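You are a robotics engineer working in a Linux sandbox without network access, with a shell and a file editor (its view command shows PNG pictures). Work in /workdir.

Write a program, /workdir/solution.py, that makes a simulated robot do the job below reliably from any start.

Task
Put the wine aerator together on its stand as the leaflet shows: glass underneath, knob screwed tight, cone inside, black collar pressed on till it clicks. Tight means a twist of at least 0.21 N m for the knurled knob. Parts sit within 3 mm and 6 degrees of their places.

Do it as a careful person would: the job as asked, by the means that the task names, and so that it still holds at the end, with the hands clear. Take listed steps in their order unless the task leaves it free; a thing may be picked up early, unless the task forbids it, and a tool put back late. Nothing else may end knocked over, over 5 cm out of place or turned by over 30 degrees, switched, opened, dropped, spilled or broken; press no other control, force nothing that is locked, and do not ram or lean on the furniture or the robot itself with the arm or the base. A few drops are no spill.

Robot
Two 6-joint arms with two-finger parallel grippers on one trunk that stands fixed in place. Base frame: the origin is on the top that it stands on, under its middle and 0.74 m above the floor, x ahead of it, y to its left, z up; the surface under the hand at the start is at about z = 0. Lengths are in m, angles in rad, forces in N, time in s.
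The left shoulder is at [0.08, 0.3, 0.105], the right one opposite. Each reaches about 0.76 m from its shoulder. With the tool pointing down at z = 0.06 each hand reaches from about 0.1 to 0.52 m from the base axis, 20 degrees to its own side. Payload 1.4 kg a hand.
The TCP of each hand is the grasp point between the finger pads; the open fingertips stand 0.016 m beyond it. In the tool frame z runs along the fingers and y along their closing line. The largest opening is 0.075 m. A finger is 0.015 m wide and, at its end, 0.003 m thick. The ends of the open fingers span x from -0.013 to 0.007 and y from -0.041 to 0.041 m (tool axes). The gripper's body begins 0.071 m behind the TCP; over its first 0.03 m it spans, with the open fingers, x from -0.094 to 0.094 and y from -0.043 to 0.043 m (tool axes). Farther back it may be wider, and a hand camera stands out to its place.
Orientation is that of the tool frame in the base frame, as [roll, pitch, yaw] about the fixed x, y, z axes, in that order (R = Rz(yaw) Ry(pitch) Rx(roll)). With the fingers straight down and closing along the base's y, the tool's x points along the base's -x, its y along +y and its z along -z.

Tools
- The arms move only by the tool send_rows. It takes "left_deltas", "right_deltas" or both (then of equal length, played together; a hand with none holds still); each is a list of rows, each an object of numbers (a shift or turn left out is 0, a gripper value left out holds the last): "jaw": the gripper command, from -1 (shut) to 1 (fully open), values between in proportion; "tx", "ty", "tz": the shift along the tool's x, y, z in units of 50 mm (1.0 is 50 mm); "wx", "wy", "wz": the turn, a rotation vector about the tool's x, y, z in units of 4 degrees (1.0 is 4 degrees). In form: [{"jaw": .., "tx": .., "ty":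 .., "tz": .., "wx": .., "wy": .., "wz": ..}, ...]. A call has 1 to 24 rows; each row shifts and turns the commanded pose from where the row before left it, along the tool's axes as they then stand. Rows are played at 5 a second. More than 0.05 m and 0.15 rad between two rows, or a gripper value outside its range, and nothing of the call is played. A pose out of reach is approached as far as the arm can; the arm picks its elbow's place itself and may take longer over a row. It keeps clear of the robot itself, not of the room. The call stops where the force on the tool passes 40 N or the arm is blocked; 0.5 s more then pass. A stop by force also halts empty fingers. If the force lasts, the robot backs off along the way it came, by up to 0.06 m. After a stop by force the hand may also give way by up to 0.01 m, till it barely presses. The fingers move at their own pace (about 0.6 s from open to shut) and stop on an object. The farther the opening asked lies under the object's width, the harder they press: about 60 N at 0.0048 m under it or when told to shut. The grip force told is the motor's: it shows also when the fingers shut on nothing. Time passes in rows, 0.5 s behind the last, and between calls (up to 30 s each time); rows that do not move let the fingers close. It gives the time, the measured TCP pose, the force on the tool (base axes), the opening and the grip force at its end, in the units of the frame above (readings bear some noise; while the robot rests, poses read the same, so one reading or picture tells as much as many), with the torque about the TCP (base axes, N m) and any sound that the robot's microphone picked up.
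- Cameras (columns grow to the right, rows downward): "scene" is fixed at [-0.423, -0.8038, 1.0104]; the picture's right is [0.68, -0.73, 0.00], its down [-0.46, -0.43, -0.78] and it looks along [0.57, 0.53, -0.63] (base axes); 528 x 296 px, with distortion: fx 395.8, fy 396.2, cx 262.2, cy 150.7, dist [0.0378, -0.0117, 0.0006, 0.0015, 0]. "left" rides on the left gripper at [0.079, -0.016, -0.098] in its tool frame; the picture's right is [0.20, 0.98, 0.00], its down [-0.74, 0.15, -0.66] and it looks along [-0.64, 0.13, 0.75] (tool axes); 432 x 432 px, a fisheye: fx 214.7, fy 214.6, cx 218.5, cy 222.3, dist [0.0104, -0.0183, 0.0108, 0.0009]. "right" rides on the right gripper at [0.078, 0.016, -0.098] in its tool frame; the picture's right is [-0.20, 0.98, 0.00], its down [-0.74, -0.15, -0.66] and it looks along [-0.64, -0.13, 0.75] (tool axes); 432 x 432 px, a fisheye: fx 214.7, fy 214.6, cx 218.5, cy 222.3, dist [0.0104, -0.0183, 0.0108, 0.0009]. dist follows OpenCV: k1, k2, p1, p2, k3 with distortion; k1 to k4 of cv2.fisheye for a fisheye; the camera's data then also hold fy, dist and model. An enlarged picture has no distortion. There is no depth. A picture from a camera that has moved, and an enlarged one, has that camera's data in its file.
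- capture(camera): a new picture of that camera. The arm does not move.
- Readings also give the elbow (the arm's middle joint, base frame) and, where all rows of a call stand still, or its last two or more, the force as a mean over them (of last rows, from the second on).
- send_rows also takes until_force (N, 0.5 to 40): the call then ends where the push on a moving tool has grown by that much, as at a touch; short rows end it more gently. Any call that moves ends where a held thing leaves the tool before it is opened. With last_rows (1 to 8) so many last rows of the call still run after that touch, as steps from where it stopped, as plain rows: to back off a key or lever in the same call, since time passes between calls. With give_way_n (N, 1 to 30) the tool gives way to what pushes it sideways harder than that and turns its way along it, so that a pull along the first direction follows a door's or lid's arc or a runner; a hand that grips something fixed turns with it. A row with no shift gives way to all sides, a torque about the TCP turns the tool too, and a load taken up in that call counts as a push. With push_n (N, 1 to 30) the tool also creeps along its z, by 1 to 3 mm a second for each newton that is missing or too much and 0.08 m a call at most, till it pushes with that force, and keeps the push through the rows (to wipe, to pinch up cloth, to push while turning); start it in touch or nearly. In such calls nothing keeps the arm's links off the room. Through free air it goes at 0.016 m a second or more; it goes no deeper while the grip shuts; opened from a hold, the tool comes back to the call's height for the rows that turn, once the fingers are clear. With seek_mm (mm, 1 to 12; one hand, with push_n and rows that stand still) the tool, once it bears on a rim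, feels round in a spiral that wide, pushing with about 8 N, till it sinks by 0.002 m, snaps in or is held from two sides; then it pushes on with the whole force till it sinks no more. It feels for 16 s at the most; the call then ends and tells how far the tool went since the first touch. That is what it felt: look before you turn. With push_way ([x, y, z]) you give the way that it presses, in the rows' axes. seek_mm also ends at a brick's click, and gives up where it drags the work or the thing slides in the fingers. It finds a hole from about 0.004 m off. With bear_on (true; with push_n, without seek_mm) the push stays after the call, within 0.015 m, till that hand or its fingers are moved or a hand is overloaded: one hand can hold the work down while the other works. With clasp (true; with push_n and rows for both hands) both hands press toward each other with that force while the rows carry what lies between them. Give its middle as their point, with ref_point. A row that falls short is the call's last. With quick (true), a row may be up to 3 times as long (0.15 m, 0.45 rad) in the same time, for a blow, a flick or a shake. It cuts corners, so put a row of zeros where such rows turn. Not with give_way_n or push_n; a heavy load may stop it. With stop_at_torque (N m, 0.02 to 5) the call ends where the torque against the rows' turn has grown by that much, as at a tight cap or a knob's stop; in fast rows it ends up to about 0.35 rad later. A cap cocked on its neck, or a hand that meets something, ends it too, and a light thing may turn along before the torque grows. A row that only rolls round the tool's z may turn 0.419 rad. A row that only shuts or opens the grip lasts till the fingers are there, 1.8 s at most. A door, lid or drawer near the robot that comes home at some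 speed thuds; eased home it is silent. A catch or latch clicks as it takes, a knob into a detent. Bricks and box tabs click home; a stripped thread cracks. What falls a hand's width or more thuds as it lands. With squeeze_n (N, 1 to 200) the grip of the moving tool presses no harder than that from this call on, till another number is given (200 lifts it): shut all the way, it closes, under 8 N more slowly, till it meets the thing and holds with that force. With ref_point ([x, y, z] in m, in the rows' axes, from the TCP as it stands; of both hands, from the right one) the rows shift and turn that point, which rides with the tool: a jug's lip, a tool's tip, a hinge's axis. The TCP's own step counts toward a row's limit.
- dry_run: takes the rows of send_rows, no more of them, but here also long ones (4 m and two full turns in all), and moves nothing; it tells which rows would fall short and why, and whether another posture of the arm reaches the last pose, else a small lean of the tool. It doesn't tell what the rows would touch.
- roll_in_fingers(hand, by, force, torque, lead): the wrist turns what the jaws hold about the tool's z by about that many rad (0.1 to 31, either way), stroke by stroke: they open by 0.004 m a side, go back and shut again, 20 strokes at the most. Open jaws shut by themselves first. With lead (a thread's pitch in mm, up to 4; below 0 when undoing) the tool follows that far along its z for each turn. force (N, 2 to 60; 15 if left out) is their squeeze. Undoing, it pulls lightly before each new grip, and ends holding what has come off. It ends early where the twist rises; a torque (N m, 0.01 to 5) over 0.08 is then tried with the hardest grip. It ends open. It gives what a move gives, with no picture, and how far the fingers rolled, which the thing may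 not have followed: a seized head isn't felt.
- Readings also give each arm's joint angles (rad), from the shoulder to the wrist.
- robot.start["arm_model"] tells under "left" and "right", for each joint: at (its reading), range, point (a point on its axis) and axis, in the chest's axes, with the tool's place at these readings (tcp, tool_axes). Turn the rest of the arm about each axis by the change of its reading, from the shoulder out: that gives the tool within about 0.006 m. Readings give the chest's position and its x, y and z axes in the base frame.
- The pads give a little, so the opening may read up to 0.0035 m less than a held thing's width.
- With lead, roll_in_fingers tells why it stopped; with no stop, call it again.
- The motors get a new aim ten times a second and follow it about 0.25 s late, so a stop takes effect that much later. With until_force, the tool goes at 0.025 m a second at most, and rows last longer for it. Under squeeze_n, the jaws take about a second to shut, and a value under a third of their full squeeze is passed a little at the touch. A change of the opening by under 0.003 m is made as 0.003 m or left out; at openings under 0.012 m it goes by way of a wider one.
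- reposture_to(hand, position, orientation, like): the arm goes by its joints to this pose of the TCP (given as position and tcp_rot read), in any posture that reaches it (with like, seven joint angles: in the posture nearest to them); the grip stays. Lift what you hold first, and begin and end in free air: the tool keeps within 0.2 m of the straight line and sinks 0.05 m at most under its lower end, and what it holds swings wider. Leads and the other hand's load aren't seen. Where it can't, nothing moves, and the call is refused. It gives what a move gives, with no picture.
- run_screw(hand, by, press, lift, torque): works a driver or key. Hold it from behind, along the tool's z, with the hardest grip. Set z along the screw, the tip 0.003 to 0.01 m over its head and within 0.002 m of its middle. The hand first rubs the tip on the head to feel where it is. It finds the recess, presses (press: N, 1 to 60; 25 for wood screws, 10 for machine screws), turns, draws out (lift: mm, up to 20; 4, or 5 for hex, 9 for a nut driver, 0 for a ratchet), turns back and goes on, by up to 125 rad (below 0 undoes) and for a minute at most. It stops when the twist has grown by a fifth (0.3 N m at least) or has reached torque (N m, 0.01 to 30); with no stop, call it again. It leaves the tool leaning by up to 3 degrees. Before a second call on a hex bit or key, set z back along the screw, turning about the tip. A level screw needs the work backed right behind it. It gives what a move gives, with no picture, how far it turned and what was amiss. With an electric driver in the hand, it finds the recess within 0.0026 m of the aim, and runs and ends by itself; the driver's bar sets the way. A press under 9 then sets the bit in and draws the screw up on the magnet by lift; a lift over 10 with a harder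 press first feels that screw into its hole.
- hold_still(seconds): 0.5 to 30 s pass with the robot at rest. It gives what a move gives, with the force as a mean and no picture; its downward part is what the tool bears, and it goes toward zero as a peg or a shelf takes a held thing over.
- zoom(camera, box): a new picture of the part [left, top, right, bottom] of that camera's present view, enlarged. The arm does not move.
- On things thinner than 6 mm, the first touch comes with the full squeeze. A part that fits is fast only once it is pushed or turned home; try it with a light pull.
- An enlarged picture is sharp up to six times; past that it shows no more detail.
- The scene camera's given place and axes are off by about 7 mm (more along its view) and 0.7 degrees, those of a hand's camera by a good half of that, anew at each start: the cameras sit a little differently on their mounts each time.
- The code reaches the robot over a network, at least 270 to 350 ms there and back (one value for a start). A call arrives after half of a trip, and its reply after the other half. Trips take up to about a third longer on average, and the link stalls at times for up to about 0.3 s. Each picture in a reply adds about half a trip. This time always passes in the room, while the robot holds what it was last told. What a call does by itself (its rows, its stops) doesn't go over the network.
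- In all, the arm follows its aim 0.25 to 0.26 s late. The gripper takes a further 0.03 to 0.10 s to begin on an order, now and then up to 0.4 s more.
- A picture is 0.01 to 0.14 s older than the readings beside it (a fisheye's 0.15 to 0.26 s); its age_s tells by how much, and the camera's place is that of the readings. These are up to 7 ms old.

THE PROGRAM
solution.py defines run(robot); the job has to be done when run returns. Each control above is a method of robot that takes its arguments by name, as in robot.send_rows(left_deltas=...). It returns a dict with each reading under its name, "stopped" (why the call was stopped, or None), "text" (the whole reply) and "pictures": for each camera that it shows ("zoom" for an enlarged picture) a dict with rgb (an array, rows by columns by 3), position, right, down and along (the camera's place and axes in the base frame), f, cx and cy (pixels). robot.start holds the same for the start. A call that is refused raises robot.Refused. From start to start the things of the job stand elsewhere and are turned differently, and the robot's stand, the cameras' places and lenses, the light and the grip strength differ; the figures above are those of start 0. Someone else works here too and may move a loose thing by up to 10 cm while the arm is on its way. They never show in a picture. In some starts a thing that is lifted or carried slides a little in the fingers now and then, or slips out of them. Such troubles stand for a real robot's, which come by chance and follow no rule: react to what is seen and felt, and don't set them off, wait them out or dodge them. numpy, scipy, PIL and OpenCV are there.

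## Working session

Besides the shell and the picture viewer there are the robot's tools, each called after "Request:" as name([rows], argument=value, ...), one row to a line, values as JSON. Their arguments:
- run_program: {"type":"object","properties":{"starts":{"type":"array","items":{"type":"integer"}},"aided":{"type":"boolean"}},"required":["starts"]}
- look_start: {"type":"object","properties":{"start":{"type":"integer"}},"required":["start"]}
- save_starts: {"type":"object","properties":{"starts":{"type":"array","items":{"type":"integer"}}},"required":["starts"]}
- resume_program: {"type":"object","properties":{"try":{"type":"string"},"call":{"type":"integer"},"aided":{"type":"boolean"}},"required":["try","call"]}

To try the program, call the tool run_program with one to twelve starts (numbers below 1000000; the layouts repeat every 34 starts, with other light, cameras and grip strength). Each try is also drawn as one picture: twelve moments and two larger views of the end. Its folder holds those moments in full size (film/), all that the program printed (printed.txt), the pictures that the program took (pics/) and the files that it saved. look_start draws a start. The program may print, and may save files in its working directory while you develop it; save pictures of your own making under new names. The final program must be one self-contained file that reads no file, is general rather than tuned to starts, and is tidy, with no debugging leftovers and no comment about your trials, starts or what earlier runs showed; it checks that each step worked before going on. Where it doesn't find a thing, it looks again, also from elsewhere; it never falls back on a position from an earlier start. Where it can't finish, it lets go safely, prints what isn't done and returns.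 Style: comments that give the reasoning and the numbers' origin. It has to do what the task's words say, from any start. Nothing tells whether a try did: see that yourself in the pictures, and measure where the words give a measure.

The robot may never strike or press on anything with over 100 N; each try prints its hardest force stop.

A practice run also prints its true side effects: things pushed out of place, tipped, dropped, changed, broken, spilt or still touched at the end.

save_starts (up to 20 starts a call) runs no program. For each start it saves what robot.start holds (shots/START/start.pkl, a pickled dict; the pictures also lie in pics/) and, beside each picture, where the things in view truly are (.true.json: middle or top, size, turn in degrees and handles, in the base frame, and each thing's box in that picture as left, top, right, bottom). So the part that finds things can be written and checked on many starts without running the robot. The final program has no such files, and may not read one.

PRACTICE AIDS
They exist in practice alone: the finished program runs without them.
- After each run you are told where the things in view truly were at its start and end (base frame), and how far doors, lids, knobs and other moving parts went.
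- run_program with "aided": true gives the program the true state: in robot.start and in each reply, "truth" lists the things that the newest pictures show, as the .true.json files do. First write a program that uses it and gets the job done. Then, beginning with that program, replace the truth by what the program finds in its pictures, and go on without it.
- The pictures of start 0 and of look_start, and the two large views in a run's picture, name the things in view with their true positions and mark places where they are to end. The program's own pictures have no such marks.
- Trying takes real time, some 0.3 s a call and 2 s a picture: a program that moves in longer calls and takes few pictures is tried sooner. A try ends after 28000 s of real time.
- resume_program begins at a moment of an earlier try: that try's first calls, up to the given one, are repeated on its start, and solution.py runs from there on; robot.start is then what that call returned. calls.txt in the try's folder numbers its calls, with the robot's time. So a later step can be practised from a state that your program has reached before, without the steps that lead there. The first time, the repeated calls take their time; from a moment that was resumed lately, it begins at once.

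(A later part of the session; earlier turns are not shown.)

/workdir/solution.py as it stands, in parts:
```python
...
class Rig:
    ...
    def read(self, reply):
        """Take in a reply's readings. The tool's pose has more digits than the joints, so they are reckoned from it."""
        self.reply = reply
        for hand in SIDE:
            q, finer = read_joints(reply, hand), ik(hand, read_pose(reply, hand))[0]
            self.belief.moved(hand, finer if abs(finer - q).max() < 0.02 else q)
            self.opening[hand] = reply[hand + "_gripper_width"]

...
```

Request:
run_program(starts=[197,198,199,200,201,202,203,238,240,273,281,285], aided=false)

```text
start 197: the program ran to its end; ended at 1622 s after 644 calls; force stops 0; side effects: none; picture: runs/062_start197/film.png
truly, at the start (base frame, m): slate base middle [0.308, 0.001, 0.03], turned 52.0 degrees; drip dish middle [0.416, 0.262, 0.009], turned -53.0 degrees; small tasting glass middle [0.447, -0.255, 0.037], turned 16.0 degrees; square column middle [0.258, 0.233, 0.01], turned 87.0 degrees; wooden arm middle [0.326, 0.249, 0.008], turned -93.0 degrees; aerator body middle [0.124, -0.085, 0.043], turned 115.0 degrees; spreader cone middle [0.443, -0.179, 0.023], turned -122.0 degrees; sediment sieve middle [0.234, -0.374, 0.012], turned -33.0 degrees; knurled knob middle [0.156, 0.211, 0.011], turned 92.0 degrees; pouring collar middle [0.231, -0.197, 0.022], turned 49.0 degrees; wine aerator leaflet middle [0.632, 0.214, 0.133], turned -99.0 degrees
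truly, at the end (base frame, m): slate base middle [0.308, 0.001, 0.03], turned 52.0 degrees; drip dish middle [0.333, 0.032, 0.029], turned -93.0 degrees; small tasting glass middle [0.332, 0.031, 0.061], turned 61.0 degrees; square column middle [0.277, -0.038, 0.1], turned -38.0 degrees; wooden arm middle [0.308, 0.001, 0.158], turned 51.0 degrees; aerator body middle [0.334, 0.033, 0.159], turned 145.0 degrees; spreader cone middle [0.334, 0.033, 0.192], turned -84.0 degrees; sediment sieve middle [0.334, 0.034, 0.237], turned 107.0 degrees; knurled knob middle [0.277, -0.037, 0.178], turned 4.0 degrees; pouring collar middle [0.334, 0.034, 0.216], turned 81.0 degrees
All steps are done.

start 198: the program ran to its end; ended at 1675 s after 754 calls; force stops 0; side effects: none; picture: runs/062_start198/film.png
truly, at the start (base frame, m): slate base middle [0.362, 0.028, 0.03], turned -68.0 degrees; drip dish middle [0.19, 0.147, 0.009], turned -47.0 degrees; small tasting glass middle [0.18, -0.438, 0.037], turned 60.0 degrees; square column middle [0.314, 0.246, 0.01], turned 71.0 degrees; wooden arm middle [0.421, 0.303, 0.008], turned 72.0 degrees; aerator body middle [0.393, -0.257, 0.043], turned 165.0 degrees; spreader cone middle [0.489, -0.156, 0.023], turned 64.0 degrees; sediment sieve middle [0.205, -0.312, 0.012], turned -83.0 degrees; knurled knob middle [0.176, -0.039, 0.011], turned 99.0 degrees; pouring collar middle [0.249, -0.217, 0.022], turned -96.0 degrees; wine aerator leaflet middle [0.622, 0.249, 0.133], turned -93.0 degrees
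truly, at the end (base frame, m): slate base middle [0.362, 0.028, 0.03], turned -68.0 degrees; drip dish middle [0.377, -0.008, 0.029], turned -80.0 degrees; small tasting glass middle [0.376, -0.008, 0.061], turned -176.0 degrees; square column middle [0.344, 0.074, 0.1], turned -68.0 degrees; wooden arm middle [0.362, 0.028, 0.158], turned -69.0 degrees; aerator body middle [0.376, -0.01, 0.159], turned -170.0 degrees; sediment sieve middle [0.376, -0.01, 0.237], turned -21.0 degrees; knurled knob middle [0.344, 0.074, 0.178], turned 123.0 degrees; pouring collar middle [0.376, -0.01, 0.216], turned -69.0 degrees
Trouble: the left arm stopped: too near the robot itself.
All steps are done.

start 199: the program ran to its end; ended at 1721 s after 754 calls; force stops 0; side effects: none; picture: runs/062_start199/film.png
truly, at the start (base frame, m): slate base middle [0.225, 0.139, 0.03], turned 35.0 degrees; drip dish middle [0.121, 0.455, 0.009], turned -94.0 degrees; small tasting glass middle [0.433, 0.234, 0.037], turned 152.0 degrees; square column middle [0.235, 0.412, 0.01], turned 94.0 degrees; wooden arm middle [0.39, 0.426, 0.008], turned 9.0 degrees; aerator body middle [0.437, -0.117, 0.043], turned 58.0 degrees; spreader cone middle [0.12, -0.1, 0.023], turned -19.0 degrees; sediment sieve middle [0.383, 0.094, 0.012], turned -168.0 degrees; knurled knob middle [0.506, 0.128, 0.011], turned 167.0 degrees; pouring collar middle [0.267, -0.056, 0.022], turned 45.0 degrees; wine aerator leaflet middle [0.616, 0.518, 0.133], turned -95.0 degrees
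truly, at the end (base frame, m): slate base middle [0.225, 0.139, 0.03], turned 35.0 degrees; drip dish middle [0.257, 0.163, 0.029], turned -139.0 degrees; small tasting glass middle [0.257, 0.163, 0.061], turned -173.0 degrees; square column middle [0.185, 0.111, 0.1], turned 125.0 degrees; wooden arm middle [0.226, 0.139, 0.158], turned 34.0 degrees; aerator body middle [0.259, 0.162, 0.159], turned 95.0 degrees; sediment sieve middle [0.26, 0.162, 0.237], turned -156.0 degrees; knurled knob middle [0.185, 0.111, 0.178], turned -179.0 degrees; pouring collar middle [0.26, 0.162, 0.216], turned 96.0 degrees
All steps are done.

start 200: the program ran to its end; ended at 1584 s after 660 calls; force stops 0; side effects: none; picture: runs/062_start200/film.png
truly, at the start (base frame, m): slate base middle [0.228, -0.128, 0.03], turned -83.0 degrees; drip dish middle [0.307, 0.102, 0.009], turned -83.0 degrees; small tasting glass middle [0.436, -0.063, 0.037], turned 14.0 degrees; square column middle [0.216, 0.083, 0.01], turned 77.0 degrees; wooden arm middle [0.416, 0.277, 0.008], turned -175.0 degrees; aerator body middle [0.357, -0.132, 0.043], turned 68.0 degrees; spreader cone middle [0.439, -0.241, 0.023], turned 27.0 degrees; sediment sieve middle [0.353, -0.423, 0.012], turned 15.0 degrees; knurled knob middle [0.464, 0.167, 0.011], turned -131.0 degrees; pouring collar middle [0.347, -0.027, 0.022], turned -152.0 degrees; wine aerator leaflet middle [0.64, 0.071, 0.133], turned -94.0 degrees
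truly, at the end (base frame, m): slate base middle [0.228, -0.128, 0.03], turned -84.0 degrees; drip dish middle [0.233, -0.168, 0.029], turned -108.0 degrees; small tasting glass middle [0.234, -0.167, 0.061], turned -11.0 degrees; square column middle [0.223, -0.078, 0.1], turned -84.0 degrees; wooden arm middle [0.228, -0.128, 0.158], turned -84.0 degrees; aerator body middle [0.233, -0.168, 0.159], turned 58.0 degrees; spreader cone middle [0.233, -0.169, 0.192], turned 19.0 degrees; sediment sieve middle [0.233, -0.169, 0.237], turned 66.0 degrees; knurled knob middle [0.223, -0.079, 0.178], turned 168.0 degrees; pouring collar middle [0.233, -0.169, 0.216], turned -164.0 degrees
All steps are done.

start 201: the program ran to its end; ended at 1720 s after 777 calls; force stops 0; side effects: none; picture: runs/062_start201/film.png
truly, at the start (base frame, m): slate base middle [0.173, -0.007, 0.03], turned 171.0 degrees; drip dish middle [0.338, 0.227, 0.009], turned -31.0 degrees; small tasting glass middle [0.253, -0.337, 0.037], turned 9.0 degrees; square column middle [0.197, 0.164, 0.01], turned 87.0 degrees; wooden arm middle [0.428, -0.12, 0.008], turned -177.0 degrees; aerator body middle [0.199, -0.16, 0.043], turned 169.0 degrees; spreader cone middle [0.324, -0.063, 0.023], turned 173.0 degrees; sediment sieve middle [0.303, -0.248, 0.012], turned 82.0 degrees; knurled knob middle [0.002, 0.114, 0.011], turned -151.0 degrees; pouring collar middle [0.362, 0.059, 0.022], turned -8.0 degrees; wine aerator leaflet middle [0.571, 0.274, 0.133], turned -90.0 degrees
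truly, at the end (base frame, m): slate base middle [0.173, -0.007, 0.03], turned 171.0 degrees; drip dish middle [0.134, 0.0, 0.029], turned -90.0 degrees; small tasting glass middle [0.133, -0.001, 0.061], turned 62.0 degrees; square column middle [0.222, -0.014, 0.1], turned -99.0 degrees; wooden arm middle [0.173, -0.006, 0.158], turned 171.0 degrees; aerator body middle [0.133, 0.0, 0.159], turned 146.0 degrees; sediment sieve middle [0.132, 0.0, 0.237], turned 68.0 degrees; knurled knob middle [0.221, -0.014, 0.178], turned -44.0 degrees; pouring collar middle [0.132, 0.0, 0.216], turned -52.0 degrees; wine aerator leaflet middle [0.571, 0.274, 0.133], turned -90.0 degrees
Trouble: the glass has shifted in the fingers.
Trouble: the glass has shifted in the fingers.
All steps are done.

start 202: the program ran to its end; ended at 1658 s after 736 calls; force stops 0; side effects: none; picture: runs/062_start202/film.png
truly, at the start (base frame, m): slate base middle [0.292, 0.071, 0.03], turned 10.0 degrees; drip dish middle [0.114, 0.123, 0.009], turned -108.0 degrees; small tasting glass middle [0.41, -0.284, 0.037], turned -2.0 degrees; square column middle [0.294, 0.277, 0.01], turned 96.0 degrees; wooden arm middle [0.304, 0.518, 0.008], turned 26.0 degrees; aerator body middle [0.323, -0.131, 0.043], turned 89.0 degrees; spreader cone middle [0.173, -0.036, 0.023], turned -91.0 degrees; sediment sieve middle [0.412, -0.142, 0.012], turned -162.0 degrees; knurled knob middle [0.457, 0.149, 0.011], turned -134.0 degrees; pouring collar middle [0.22, -0.286, 0.022], turned -92.0 degrees; wine aerator leaflet middle [0.632, 0.374, 0.133], turned -86.0 degrees
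truly, at the end (base frame, m): slate base middle [0.292, 0.072, 0.03], turned 10.0 degrees; drip dish middle [0.331, 0.078, 0.029], turned -26.0 degrees; small tasting glass middle [0.332, 0.078, 0.061], turned 26.0 degrees; square column middle [0.243, 0.063, 0.1], turned 100.0 degrees; wooden arm middle [0.292, 0.072, 0.158], turned 9.0 degrees; aerator body middle [0.332, 0.079, 0.159], turned 103.0 degrees; spreader cone middle [0.332, 0.079, 0.192], turned -57.0 degrees; sediment sieve middle [0.333, 0.079, 0.237], turned -152.0 degrees; knurled knob middle [0.244, 0.064, 0.178], turned -175.0 degrees; pouring collar middle [0.333, 0.079, 0.216], turned -53.0 degrees
Trouble: the glass is not where it was.
All steps are done.

start 203: the program ran to its end; ended at 1529 s after 655 calls; force stops 0; side effects: none; picture: runs/062_start203/film.png
truly, at the start (base frame, m): slate base middle [0.265, 0.113, 0.03], turned -12.0 degrees; drip dish middle [0.086, 0.146, 0.009], turned 107.0 degrees; small tasting glass middle [0.18, -0.176, 0.037], turned -104.0 degrees; square column middle [0.254, 0.297, 0.01], turned 93.0 degrees; wooden arm middle [0.325, 0.349, 0.008], turned -77.0 degrees; aerator body middle [0.292, -0.389, 0.043], turned 156.0 degrees; spreader cone middle [0.38, -0.02, 0.023], turned -109.0 degrees; sediment sieve middle [0.333, -0.128, 0.012], turned 13.0 degrees; knurled knob middle [0.414, 0.044, 0.011], turned 46.0 degrees; pouring collar middle [0.186, -0.06, 0.022], turned 139.0 degrees; wine aerator leaflet middle [0.589, 0.351, 0.133], turned -102.0 degrees
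truly, at the end (base frame, m): slate base middle [0.265, 0.113, 0.03], turned -12.0 degrees; drip dish middle [0.304, 0.104, 0.029], turned 127.0 degrees; small tasting glass middle [0.304, 0.105, 0.061], turned -74.0 degrees; square column middle [0.216, 0.123, 0.1], turned -12.0 degrees; wooden arm middle [0.265, 0.113, 0.158], turned -13.0 degrees; aerator body middle [0.305, 0.103, 0.159], turned -69.0 degrees; spreader cone middle [0.305, 0.104, 0.192], turned -98.0 degrees; sediment sieve middle [0.306, 0.103, 0.237], turned 27.0 degrees; knurled knob middle [0.217, 0.123, 0.178], turned 61.0 degrees; pouring collar middle [0.305, 0.103, 0.216], turned 172.0 degrees
Trouble: the knob has shifted in the fingers.
All steps are done.

start 238: the program ran to its end; ended at 1680 s after 743 calls; force stops 0; side effects: none; picture: runs/062_start238/film.png
truly, at the start (base frame, m): slate base middle [0.355, 0.024, 0.03], turned -62.0 degrees; drip dish middle [0.272, 0.314, 0.009], turned 172.0 degrees; small tasting glass middle [0.368, -0.24, 0.037], turned -19.0 degrees; square column middle [0.171, 0.145, 0.01], turned 90.0 degrees; wooden arm middle [0.175, -0.076, 0.008], turned -15.0 degrees; aerator body middle [0.202, -0.16, 0.043], turned -178.0 degrees; spreader cone middle [0.561, -0.203, 0.023], turned 127.0 degrees; sediment sieve middle [0.348, -0.128, 0.012], turned 177.0 degrees; knurled knob middle [0.112, 0.18, 0.011], turned -41.0 degrees; pouring collar middle [0.414, -0.45, 0.022], turned -85.0 degrees; wine aerator leaflet middle [0.573, 0.307, 0.133], turned -91.0 degrees
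truly, at the end (base frame, m): slate base middle [0.355, 0.024, 0.03], turned -62.0 degrees; drip dish middle [0.374, -0.012, 0.029], turned 113.0 degrees; small tasting glass middle [0.373, -0.013, 0.061], turned 11.0 degrees; square column middle [0.332, 0.067, 0.1], turned -62.0 degrees; wooden arm middle [0.355, 0.024, 0.158], turned -62.0 degrees; aerator body middle [0.373, -0.013, 0.159], turned -140.0 degrees; sediment sieve middle [0.373, -0.013, 0.237], turned -173.0 degrees; knurled knob middle [0.332, 0.067, 0.178], turned -115.0 degrees; pouring collar middle [0.373, -0.013, 0.216], turned -24.0 degrees
Trouble: the glass has shifted in the fingers.
Trouble: the glass has shifted in the fingers.
Trouble: the knob is not where it was.
All steps are done.

start 240: the program ran to its end; ended at 1809 s after 775 calls; force stops 0; side effects: none; picture: runs/062_start240/film.png
truly, at the start (base frame, m): slate base middle [0.379, -0.008, 0.03], turned -113.0 degrees; drip dish middle [0.395, 0.273, 0.009], turned 125.0 degrees; small tasting glass middle [0.234, -0.03, 0.037], turned -146.0 degrees; square column middle [0.304, 0.265, 0.01], turned 79.0 degrees; wooden arm middle [0.102, 0.128, 0.008], turned 133.0 degrees; aerator body middle [0.417, -0.373, 0.043], turned 73.0 degrees; spreader cone middle [0.344, -0.174, 0.023], turned 169.0 degrees; sediment sieve middle [0.464, -0.254, 0.012], turned 127.0 degrees; knurled knob middle [0.418, 0.164, 0.011], turned -24.0 degrees; pouring collar middle [0.168, -0.291, 0.022], turned 147.0 degrees; wine aerator leaflet middle [0.625, 0.308, 0.133], turned -89.0 degrees
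truly, at the end (base frame, m): slate base middle [0.378, -0.007, 0.03], turned -114.0 degrees; drip dish middle [0.362, -0.044, 0.029], turned 82.0 degrees; small tasting glass middle [0.363, -0.044, 0.061], turned -164.0 degrees; square column middle [0.398, 0.038, 0.1], turned -24.0 degrees; wooden arm middle [0.378, -0.007, 0.158], turned -114.0 degrees; aerator body middle [0.361, -0.045, 0.159], turned 116.0 degrees; spreader cone middle [0.361, -0.044, 0.192], turned 176.0 degrees; sediment sieve middle [0.36, -0.046, 0.237], turned 153.0 degrees; knurled knob middle [0.398, 0.037, 0.178], turned -61.0 degrees; pouring collar middle [0.361, -0.045, 0.216], turned -45.0 degrees
Trouble: the left arm stopped: stopped in row 5 (left hand): the held thing left the tool; the commanded pose is now the measured one.
All steps are done.

start 273: the program ran to its end; ended at 2343 s after 1004 calls; force stops 0; side effects: none; picture: runs/062_start273/film.png
truly, at the start (base frame, m): slate base middle [0.216, -0.221, 0.03], turned 55.0 degrees; drip dish middle [0.092, -0.086, 0.009], turned 3.0 degrees; small tasting glass middle [0.666, -0.433, 0.037], turned 134.0 degrees; square column middle [0.142, -0.001, 0.01], turned 144.0 degrees; wooden arm middle [0.215, 0.064, 0.008], turned -59.0 degrees; aerator body middle [0.472, -0.173, 0.043], turned 5.0 degrees; spreader cone middle [0.369, -0.143, 0.023], turned 68.0 degrees; sediment sieve middle [0.553, -0.228, 0.012], turned 155.0 degrees; knurled knob middle [0.323, -0.088, 0.011], turned -133.0 degrees; pouring collar middle [0.491, -0.018, 0.022], turned 166.0 degrees; wine aerator leaflet middle [0.388, 0.286, 0.133], turned -45.0 degrees
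truly, at the end (base frame, m): slate base middle [0.199, -0.215, 0.03], turned 42.0 degrees; drip dish middle [0.229, -0.189, 0.029], turned 55.0 degrees; small tasting glass middle [0.227, -0.189, 0.061], turned 148.0 degrees; square column middle [0.162, -0.249, 0.1], turned -48.0 degrees; wooden arm middle [0.199, -0.216, 0.158], turned 41.0 degrees; aerator body middle [0.23, -0.189, 0.159], turned 16.0 degrees; spreader cone middle [0.229, -0.189, 0.192], turned 24.0 degrees; sediment sieve middle [0.23, -0.189, 0.237], turned -179.0 degrees; knurled knob middle [0.162, -0.248, 0.178], turned 176.0 degrees; pouring collar middle [0.23, -0.189, 0.216], turned 108.0 degrees; wine aerator leaflet middle [0.388, 0.286, 0.133], turned -45.0 degrees
Trouble: the dish is not where it was.
Trouble: the right hand does not get round the glass.
Trouble: the left hand does not get round the column.
Trouble: the left hand does not get round the body.
All steps are done.

start 281: the program ran to its end; ended at 1781 s after 809 calls; force stops 0; side effects: none; picture: runs/062_start281/film.png
truly, at the start (base frame, m): slate base middle [0.322, -0.259, 0.03], turned 84.0 degrees; drip dish middle [0.459, -0.222, 0.009], turned -101.0 degrees; small tasting glass middle [0.136, -0.226, 0.037], turned 168.0 degrees; square column middle [0.244, 0.065, 0.01], turned 79.0 degrees; wooden arm middle [0.118, 0.013, 0.008], turned -97.0 degrees; aerator body middle [0.141, -0.377, 0.043], turned -137.0 degrees; spreader cone middle [0.189, -0.608, 0.023], turned -179.0 degrees; sediment sieve middle [0.349, -0.433, 0.012], turned -152.0 degrees; knurled knob middle [0.46, 0.037, 0.011], turned 30.0 degrees; pouring collar middle [0.336, -0.079, 0.022],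 turned 176.0 degrees; wine aerator leaflet middle [0.654, -0.028, 0.133], turned -86.0 degrees
truly, at the end (base frame, m): slate base middle [0.322, -0.259, 0.03], turned 84.0 degrees; drip dish middle [0.326, -0.218, 0.029], turned -99.0 degrees; small tasting glass middle [0.326, -0.218, 0.061], turned -81.0 degrees; square column middle [0.317, -0.308, 0.1], turned -96.0 degrees; wooden arm middle [0.322, -0.259, 0.158], turned 84.0 degrees; aerator body middle [0.326, -0.218, 0.159], turned -4.0 degrees; sediment sieve middle [0.327, -0.218, 0.237], turned -116.0 degrees; knurled knob middle [0.317, -0.307, 0.178], turned -13.0 degrees; pouring collar middle [0.326, -0.218, 0.216], turned 152.0 degrees
Trouble: the knob is not where it was.
All steps are done.

start 285: the program ran to its end; ended at 1813 s after 772 calls; force stops 0; side effects: none; picture: runs/062_start285/film.png
truly, at the start (base frame, m): slate base middle [0.331, 0.032, 0.03], turned -40.0 degrees; drip dish middle [0.029, 0.157, 0.009], turned 104.0 degrees; small tasting glass middle [0.46, -0.213, 0.037], turned -37.0 degrees; square column middle [0.231, 0.246, 0.01], turned 91.0 degrees; wooden arm middle [0.352, 0.31, 0.008], turned 60.0 degrees; aerator body middle [0.365, -0.165, 0.043], turned 52.0 degrees; spreader cone middle [0.253, -0.286, 0.023], turned -70.0 degrees; sediment sieve middle [0.214, -0.133, 0.012], turned 96.0 degrees; knurled knob middle [0.152, 0.039, 0.011], turned -129.0 degrees; pouring collar middle [0.442, -0.34, 0.022], turned 36.0 degrees; wine aerator leaflet middle [0.555, 0.239, 0.133], turned -89.0 degrees
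truly, at the end (base frame, m): slate base middle [0.331, 0.032, 0.03], turned -40.0 degrees; drip dish middle [0.362, 0.006, 0.029], turned -50.0 degrees; small tasting glass middle [0.362, 0.004, 0.061], turned -14.0 degrees; square column middle [0.293, 0.063, 0.1], turned -40.0 degrees; wooden arm middle [0.331, 0.031, 0.158], turned -41.0 degrees; aerator body middle [0.362, 0.004, 0.159], turned 69.0 degrees; sediment sieve middle [0.362, 0.004, 0.237], turned 127.0 degrees; knurled knob middle [0.294, 0.063, 0.178], turned -149.0 degrees; pouring collar middle [0.362, 0.004, 0.216], turned 85.0 degrees
Trouble: the right arm finds no free path.
Trouble: the right arm stopped: too near the robot itself.
Trouble: the left arm stopped: too near the robot itself.
Trouble: the arm is not where it was.
All steps are done.
```

```bash
cd /workdir; cmp solution.py tmp/final_061.py && cmp solution.py runs/062_start285/solution.py && echo same; grep -n -i -E 'open\(|pickle|truth|debug|TODO|self\.say|self\.note|layout|start [0-9]|earlier|practice|imwrite|\bruns\b|\btries\b' solution.py; grep -n 'print(' solution.py; sed -n 1,48p solution.py; python - <<'E'
import ast,re,collections
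src=open('/workdir/solution.py').read(); t=ast.parse(src)
names=[n.name for n in ast.walk(t) if isinstance(n,(ast.FunctionDef,ast.ClassDef))]+[x.id for n in t.body if isinstance(n,ast.Assign) for g in n.targets for x in ast.walk(g) if isinstance(x,ast.Name)]+[(a.asname or a.name) for n in t.body if isinstance(n,(ast.Import,ast.ImportFrom)) for a in n.names]
print('unused:',[n for n in set(names) if len(re.findall(r'\b'+re.escape(n)+r'\b',src))<2])
E
```

```text
same
1077:        """Walls may be near, but none runs between the robot and the things; between the things there is table."""
2565:            print(f"Trouble: {trouble}.")
2578:        print(f"Not done: {', '.join(undone)}." if undone else "All steps are done.")
2580:            print(f"Not seen in place at the end: {', '.join(unseen)}.")
"""Put the wine aerator together on its stand, in the leaflet's order:
dish, glass, column, wooden arm, knob (screwed tight), body, cone, collar (pressed till it clicks), sieve.

The seats leave a millimetre or two of room, but the arms' readings are off by several millimetres and degrees.
So no move rests on the readings alone. Models of the parts are fitted to the edges in enlarged pictures, and one
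Kalman filter learns from these fits both where the things are and how the arms and cameras err. The hand then goes
by the difference between the part that it holds and the seat, as both show in the same picture.

Whatever does not go as planned raises Trouble. The job then looks for what is missing, plans anew and goes on.

Lengths are in m and angles in rad unless mm or degrees are named. A pose is a 4 x 4 matrix; most helpers also take
stacks of poses. A twist is a shift followed by a turn, six numbers.
"""
import collections
import contextlib
import copy
import dataclasses
import functools
import itertools
import re

import cv2
import numpy as np
from scipy.sparse.csgraph import dijkstra
from scipy.spatial import ConvexHull, cKDTree
from scipy.spatial.transform import Rotation

# ======================================================================================================================
# Poses
# ======================================================================================================================

UP = np.array([0.0, 0.0, 1.0])


def unit(v):
    v = np.asarray(v, float)
    return v / np.maximum(np.linalg.norm(v, axis=-1, keepdims=True), 1e-12)


def rot(v):
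    return Rotation.from_rotvec(v).as_matrix()


def rotvec(R):
    return Rotation.from_matrix(R).as_rotvec()


def pose(R=np.eye(3), p=(0, 0, 0)):
unused: ['run']
```

```bash
cd /workdir && python - <<'E'
import numpy as np
# true end places of run 062, mm: base, yaw, dish, glass, column, arm, arm yaw, body, sieve, knob, collar
D={197:((308,1),52,(333,32),(332,31),(277,-38),(308,1),51,(334,33),(334,34),(277,-37),(334,34)),
198:((362,28),-68,(377,-8),(376,-8),(344,74),(362,28),-69,(376,-10),(376,-10),(344,74),(376,-10)),
199:((225,139),35,(257,163),(257,163),(185,111),(226,139),34,(259,162),(260,162),(185,111),(260,162)),
200:((228,-128),-84,(233,-168),(234,-167),(223,-78),(228,-128),-84,(233,-168),(233,-169),(223,-79),(233,-169)),
201:((173,-7),171,(134,0),(133,-1),(222,-14),(173,-6),171,(133,0),(132,0),(221,-14),(132,0)),
202:((292,72),10,(331,78),(332,78),(243,63),(292,72),9,(332,79),(333,79),(244,64),(333,79)),
203:((265,113),-12,(304,104),(304,105),(216,123),(265,113),-13,(305,103),(306,103),(217,123),(305,103)),
238:((355,24),-62,(374,-12),(373,-13),(332,67),(355,24),-62,(373,-13),(373,-13),(332,67),(373,-13)),
240:((378,-7),-114,(362,-44),(363,-44),(398,38),(378,-7),-114,(361,-45),(360,-46),(398,37),(361,-45)),
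273:((199,-215),42,(229,-189),(227,-189),(162,-249),(199,-216),41,(230,-189),(230,-189),(162,-248),(230,-189)),
281:((322,-259),84,(326,-218),(326,-218),(317,-308),(322,-259),84,(326,-218),(327,-218),(317,-307),(326,-218)),
285:((331,32),-40,(362,6),(362,4),(293,63),(331,31),-41,(362,4),(362,4),(294,63),(362,4))}
u=lambda a:np.array([np.cos(np.radians(a)),np.sin(np.radians(a))]); n=np.linalg.norm
for s,v in D.items():
    b,y,d,g,c,a,ay,bo,si,k,co=[np.array(x) for x in v]; p=b+40*u(y); q=b-50*u(y)
    par=max(n(d-p),n(g-d),n(c-q),n(a-50*u(ay)-c),n(bo-a-40*u(ay)),n(k-c),n(co-bo),n(si-co))
    print(s,'to own seat %.1f'%par,' to base %.1f'%max([n(x-p) for x in (d,g,bo,si,co)]+[n(c-q),n(k-q),n(a-b)]))
E
```

```text
197 to own seat 1.4  to base 2.0
198 to own seat 1.1  to base 1.5
199 to own seat 1.3  to base 2.2
200 to own seat 1.4  to base 2.0
201 to own seat 1.4  to base 1.7
202 to own seat 1.4  to base 1.6
203 to own seat 1.4  to base 2.5
238 to own seat 1.9  to base 1.9
240 to own seat 1.6  to base 3.0
273 to own seat 2.0  to base 1.9
281 to own seat 1.2  to base 1.7
285 to own seat 2.0  to base 2.3
```

View /workdir/runs/062_start273/film.png

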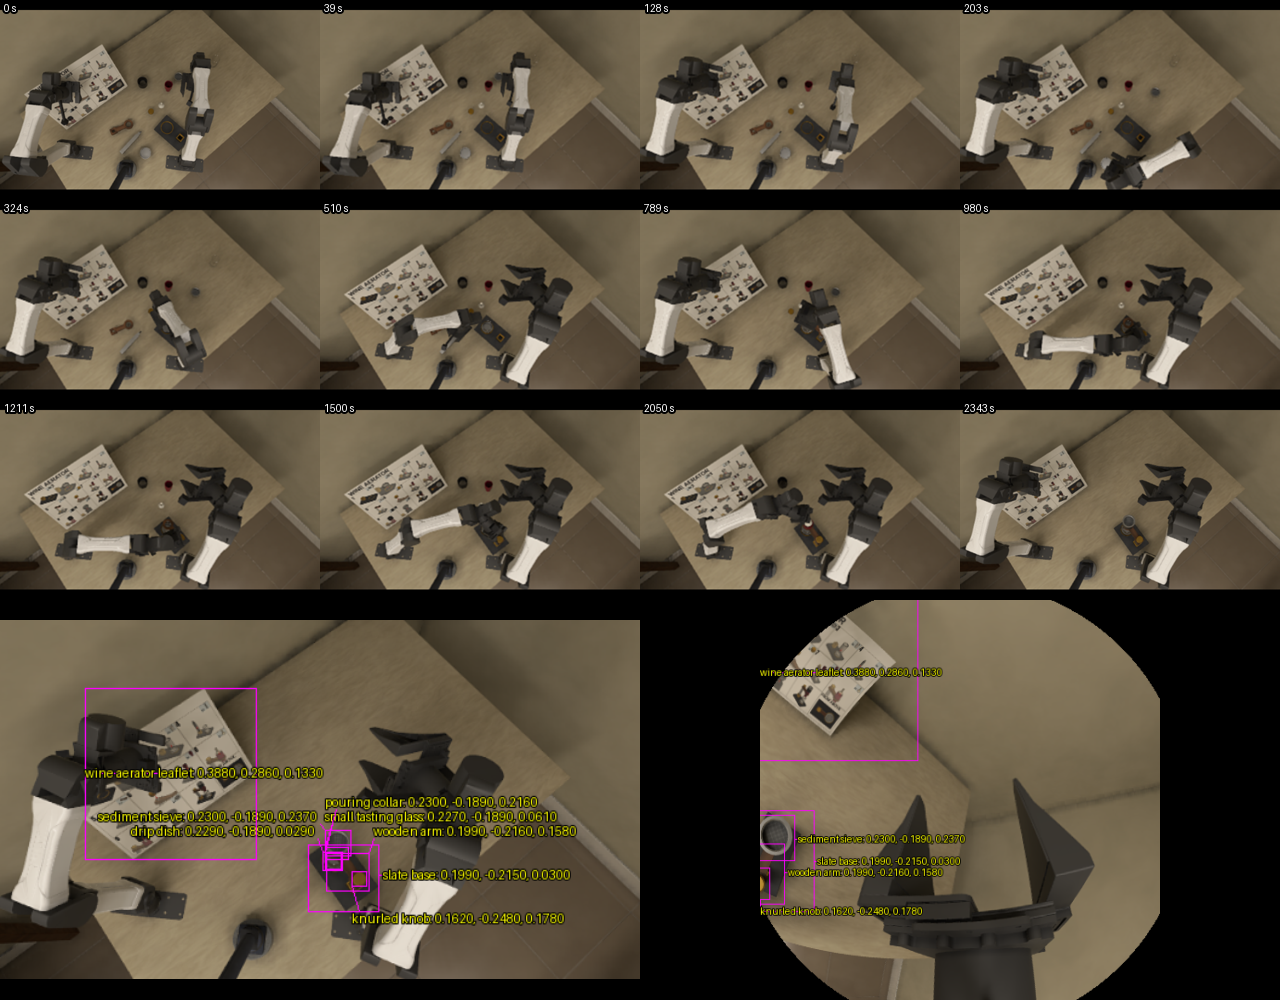

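```bash
cd /workdir && python - <<'E'
import numpy as np
D={185:((295,-100),-90,(295,-140),(294,-139),(295,-51),(295,-100),-90,(294,-141),(294,-142),(295,-51),(294,-141)),
186:((308,20),-1,(347,20),(347,20),(259,22),(308,20),-2,(349,19),(349,19),(259,22),(349,19)),
187:((193,-90),-3,(233,-92),(235,-93),(143,-87),(193,-90),-4,(234,-93),(234,-94),(144,-87),(234,-93)),
188:((475,-467),89,(476,-428),(474,-426),(474,-517),(476,-467),88,(478,-426),(478,-426),(474,-516),(478,-425)),
189:((287,-210),-82,(293,-249),(294,-249),(280,-161),(287,-210),-82,(292,-250),(292,-250),(280,-162),(292,-251)),
190:((219,-88),26,(255,-70),(255,-70),(175,-109),(220,-88),25,(257,-71),(258,-71),(176,-109),(258,-71)),
191:((301,12),81,(308,50),(307,50),(293,-37),(302,12),80,(308,52),(309,53),(293,-36),(308,52)),
192:((221,3),132,(195,33),(195,32),(254,-34),(221,3),131,(194,34),(194,35),(253,-33),(194,35)),
193:((348,-109),-90,(348,-149),(347,-149),(348,-59),(348,-109),-91,(347,-150),(347,-151),(348,-60),(347,-151)),
194:((387,99),177,(347,101),(345,102),(436,96),(387,99),177,(346,102),(345,103),(435,97),(345,102)),
195:((347,26),-88,(349,-14),(348,-14),(345,76),(347,26),-88,(348,-14),(348,-15),(345,75),(348,-15)),
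196:((319,-78),103,(311,-39),(311,-39),(331,-126),(320,-78),103,(311,-38),(312,-37),(331,-125),(311,-37))}
u=lambda a:np.array([np.cos(np.radians(a)),np.sin(np.radians(a))]); n=np.linalg.norm
for s,v in D.items():
    b,y,d,g,c,a,ay,bo,si,k,co=[np.array(x) for x in v]; p=b+40*u(y); q=b-50*u(y)
    par=max(n(d-p),n(g-d),n(c-q),n(a-50*u(ay)-c),n(bo-a-40*u(ay)),n(k-c),n(co-bo),n(si-co))
    print(s,'to own seat %.1f'%par,' to base %.1f'%max([n(x-p) for x in (d,g,bo,si,co)]+[n(c-q),n(k-q),n(a-b)]))
E
cmp solution.py tmp/final_061.py && echo unchanged
```

```text
185 to own seat 1.4  to base 2.2
186 to own seat 1.5  to base 1.5
187 to own seat 2.2  to base 2.2
188 to own seat 2.8  to base 3.1
189 to own seat 1.0  to base 1.6
190 to own seat 1.3  to base 3.1
191 to own seat 1.7  to base 2.3
192 to own seat 1.4  to base 2.3
193 to own seat 1.1  to base 2.2
194 to own seat 2.2  to base 2.8
195 to own seat 1.0  to base 1.1
196 to own seat 1.0  to base 2.8
unchanged
```

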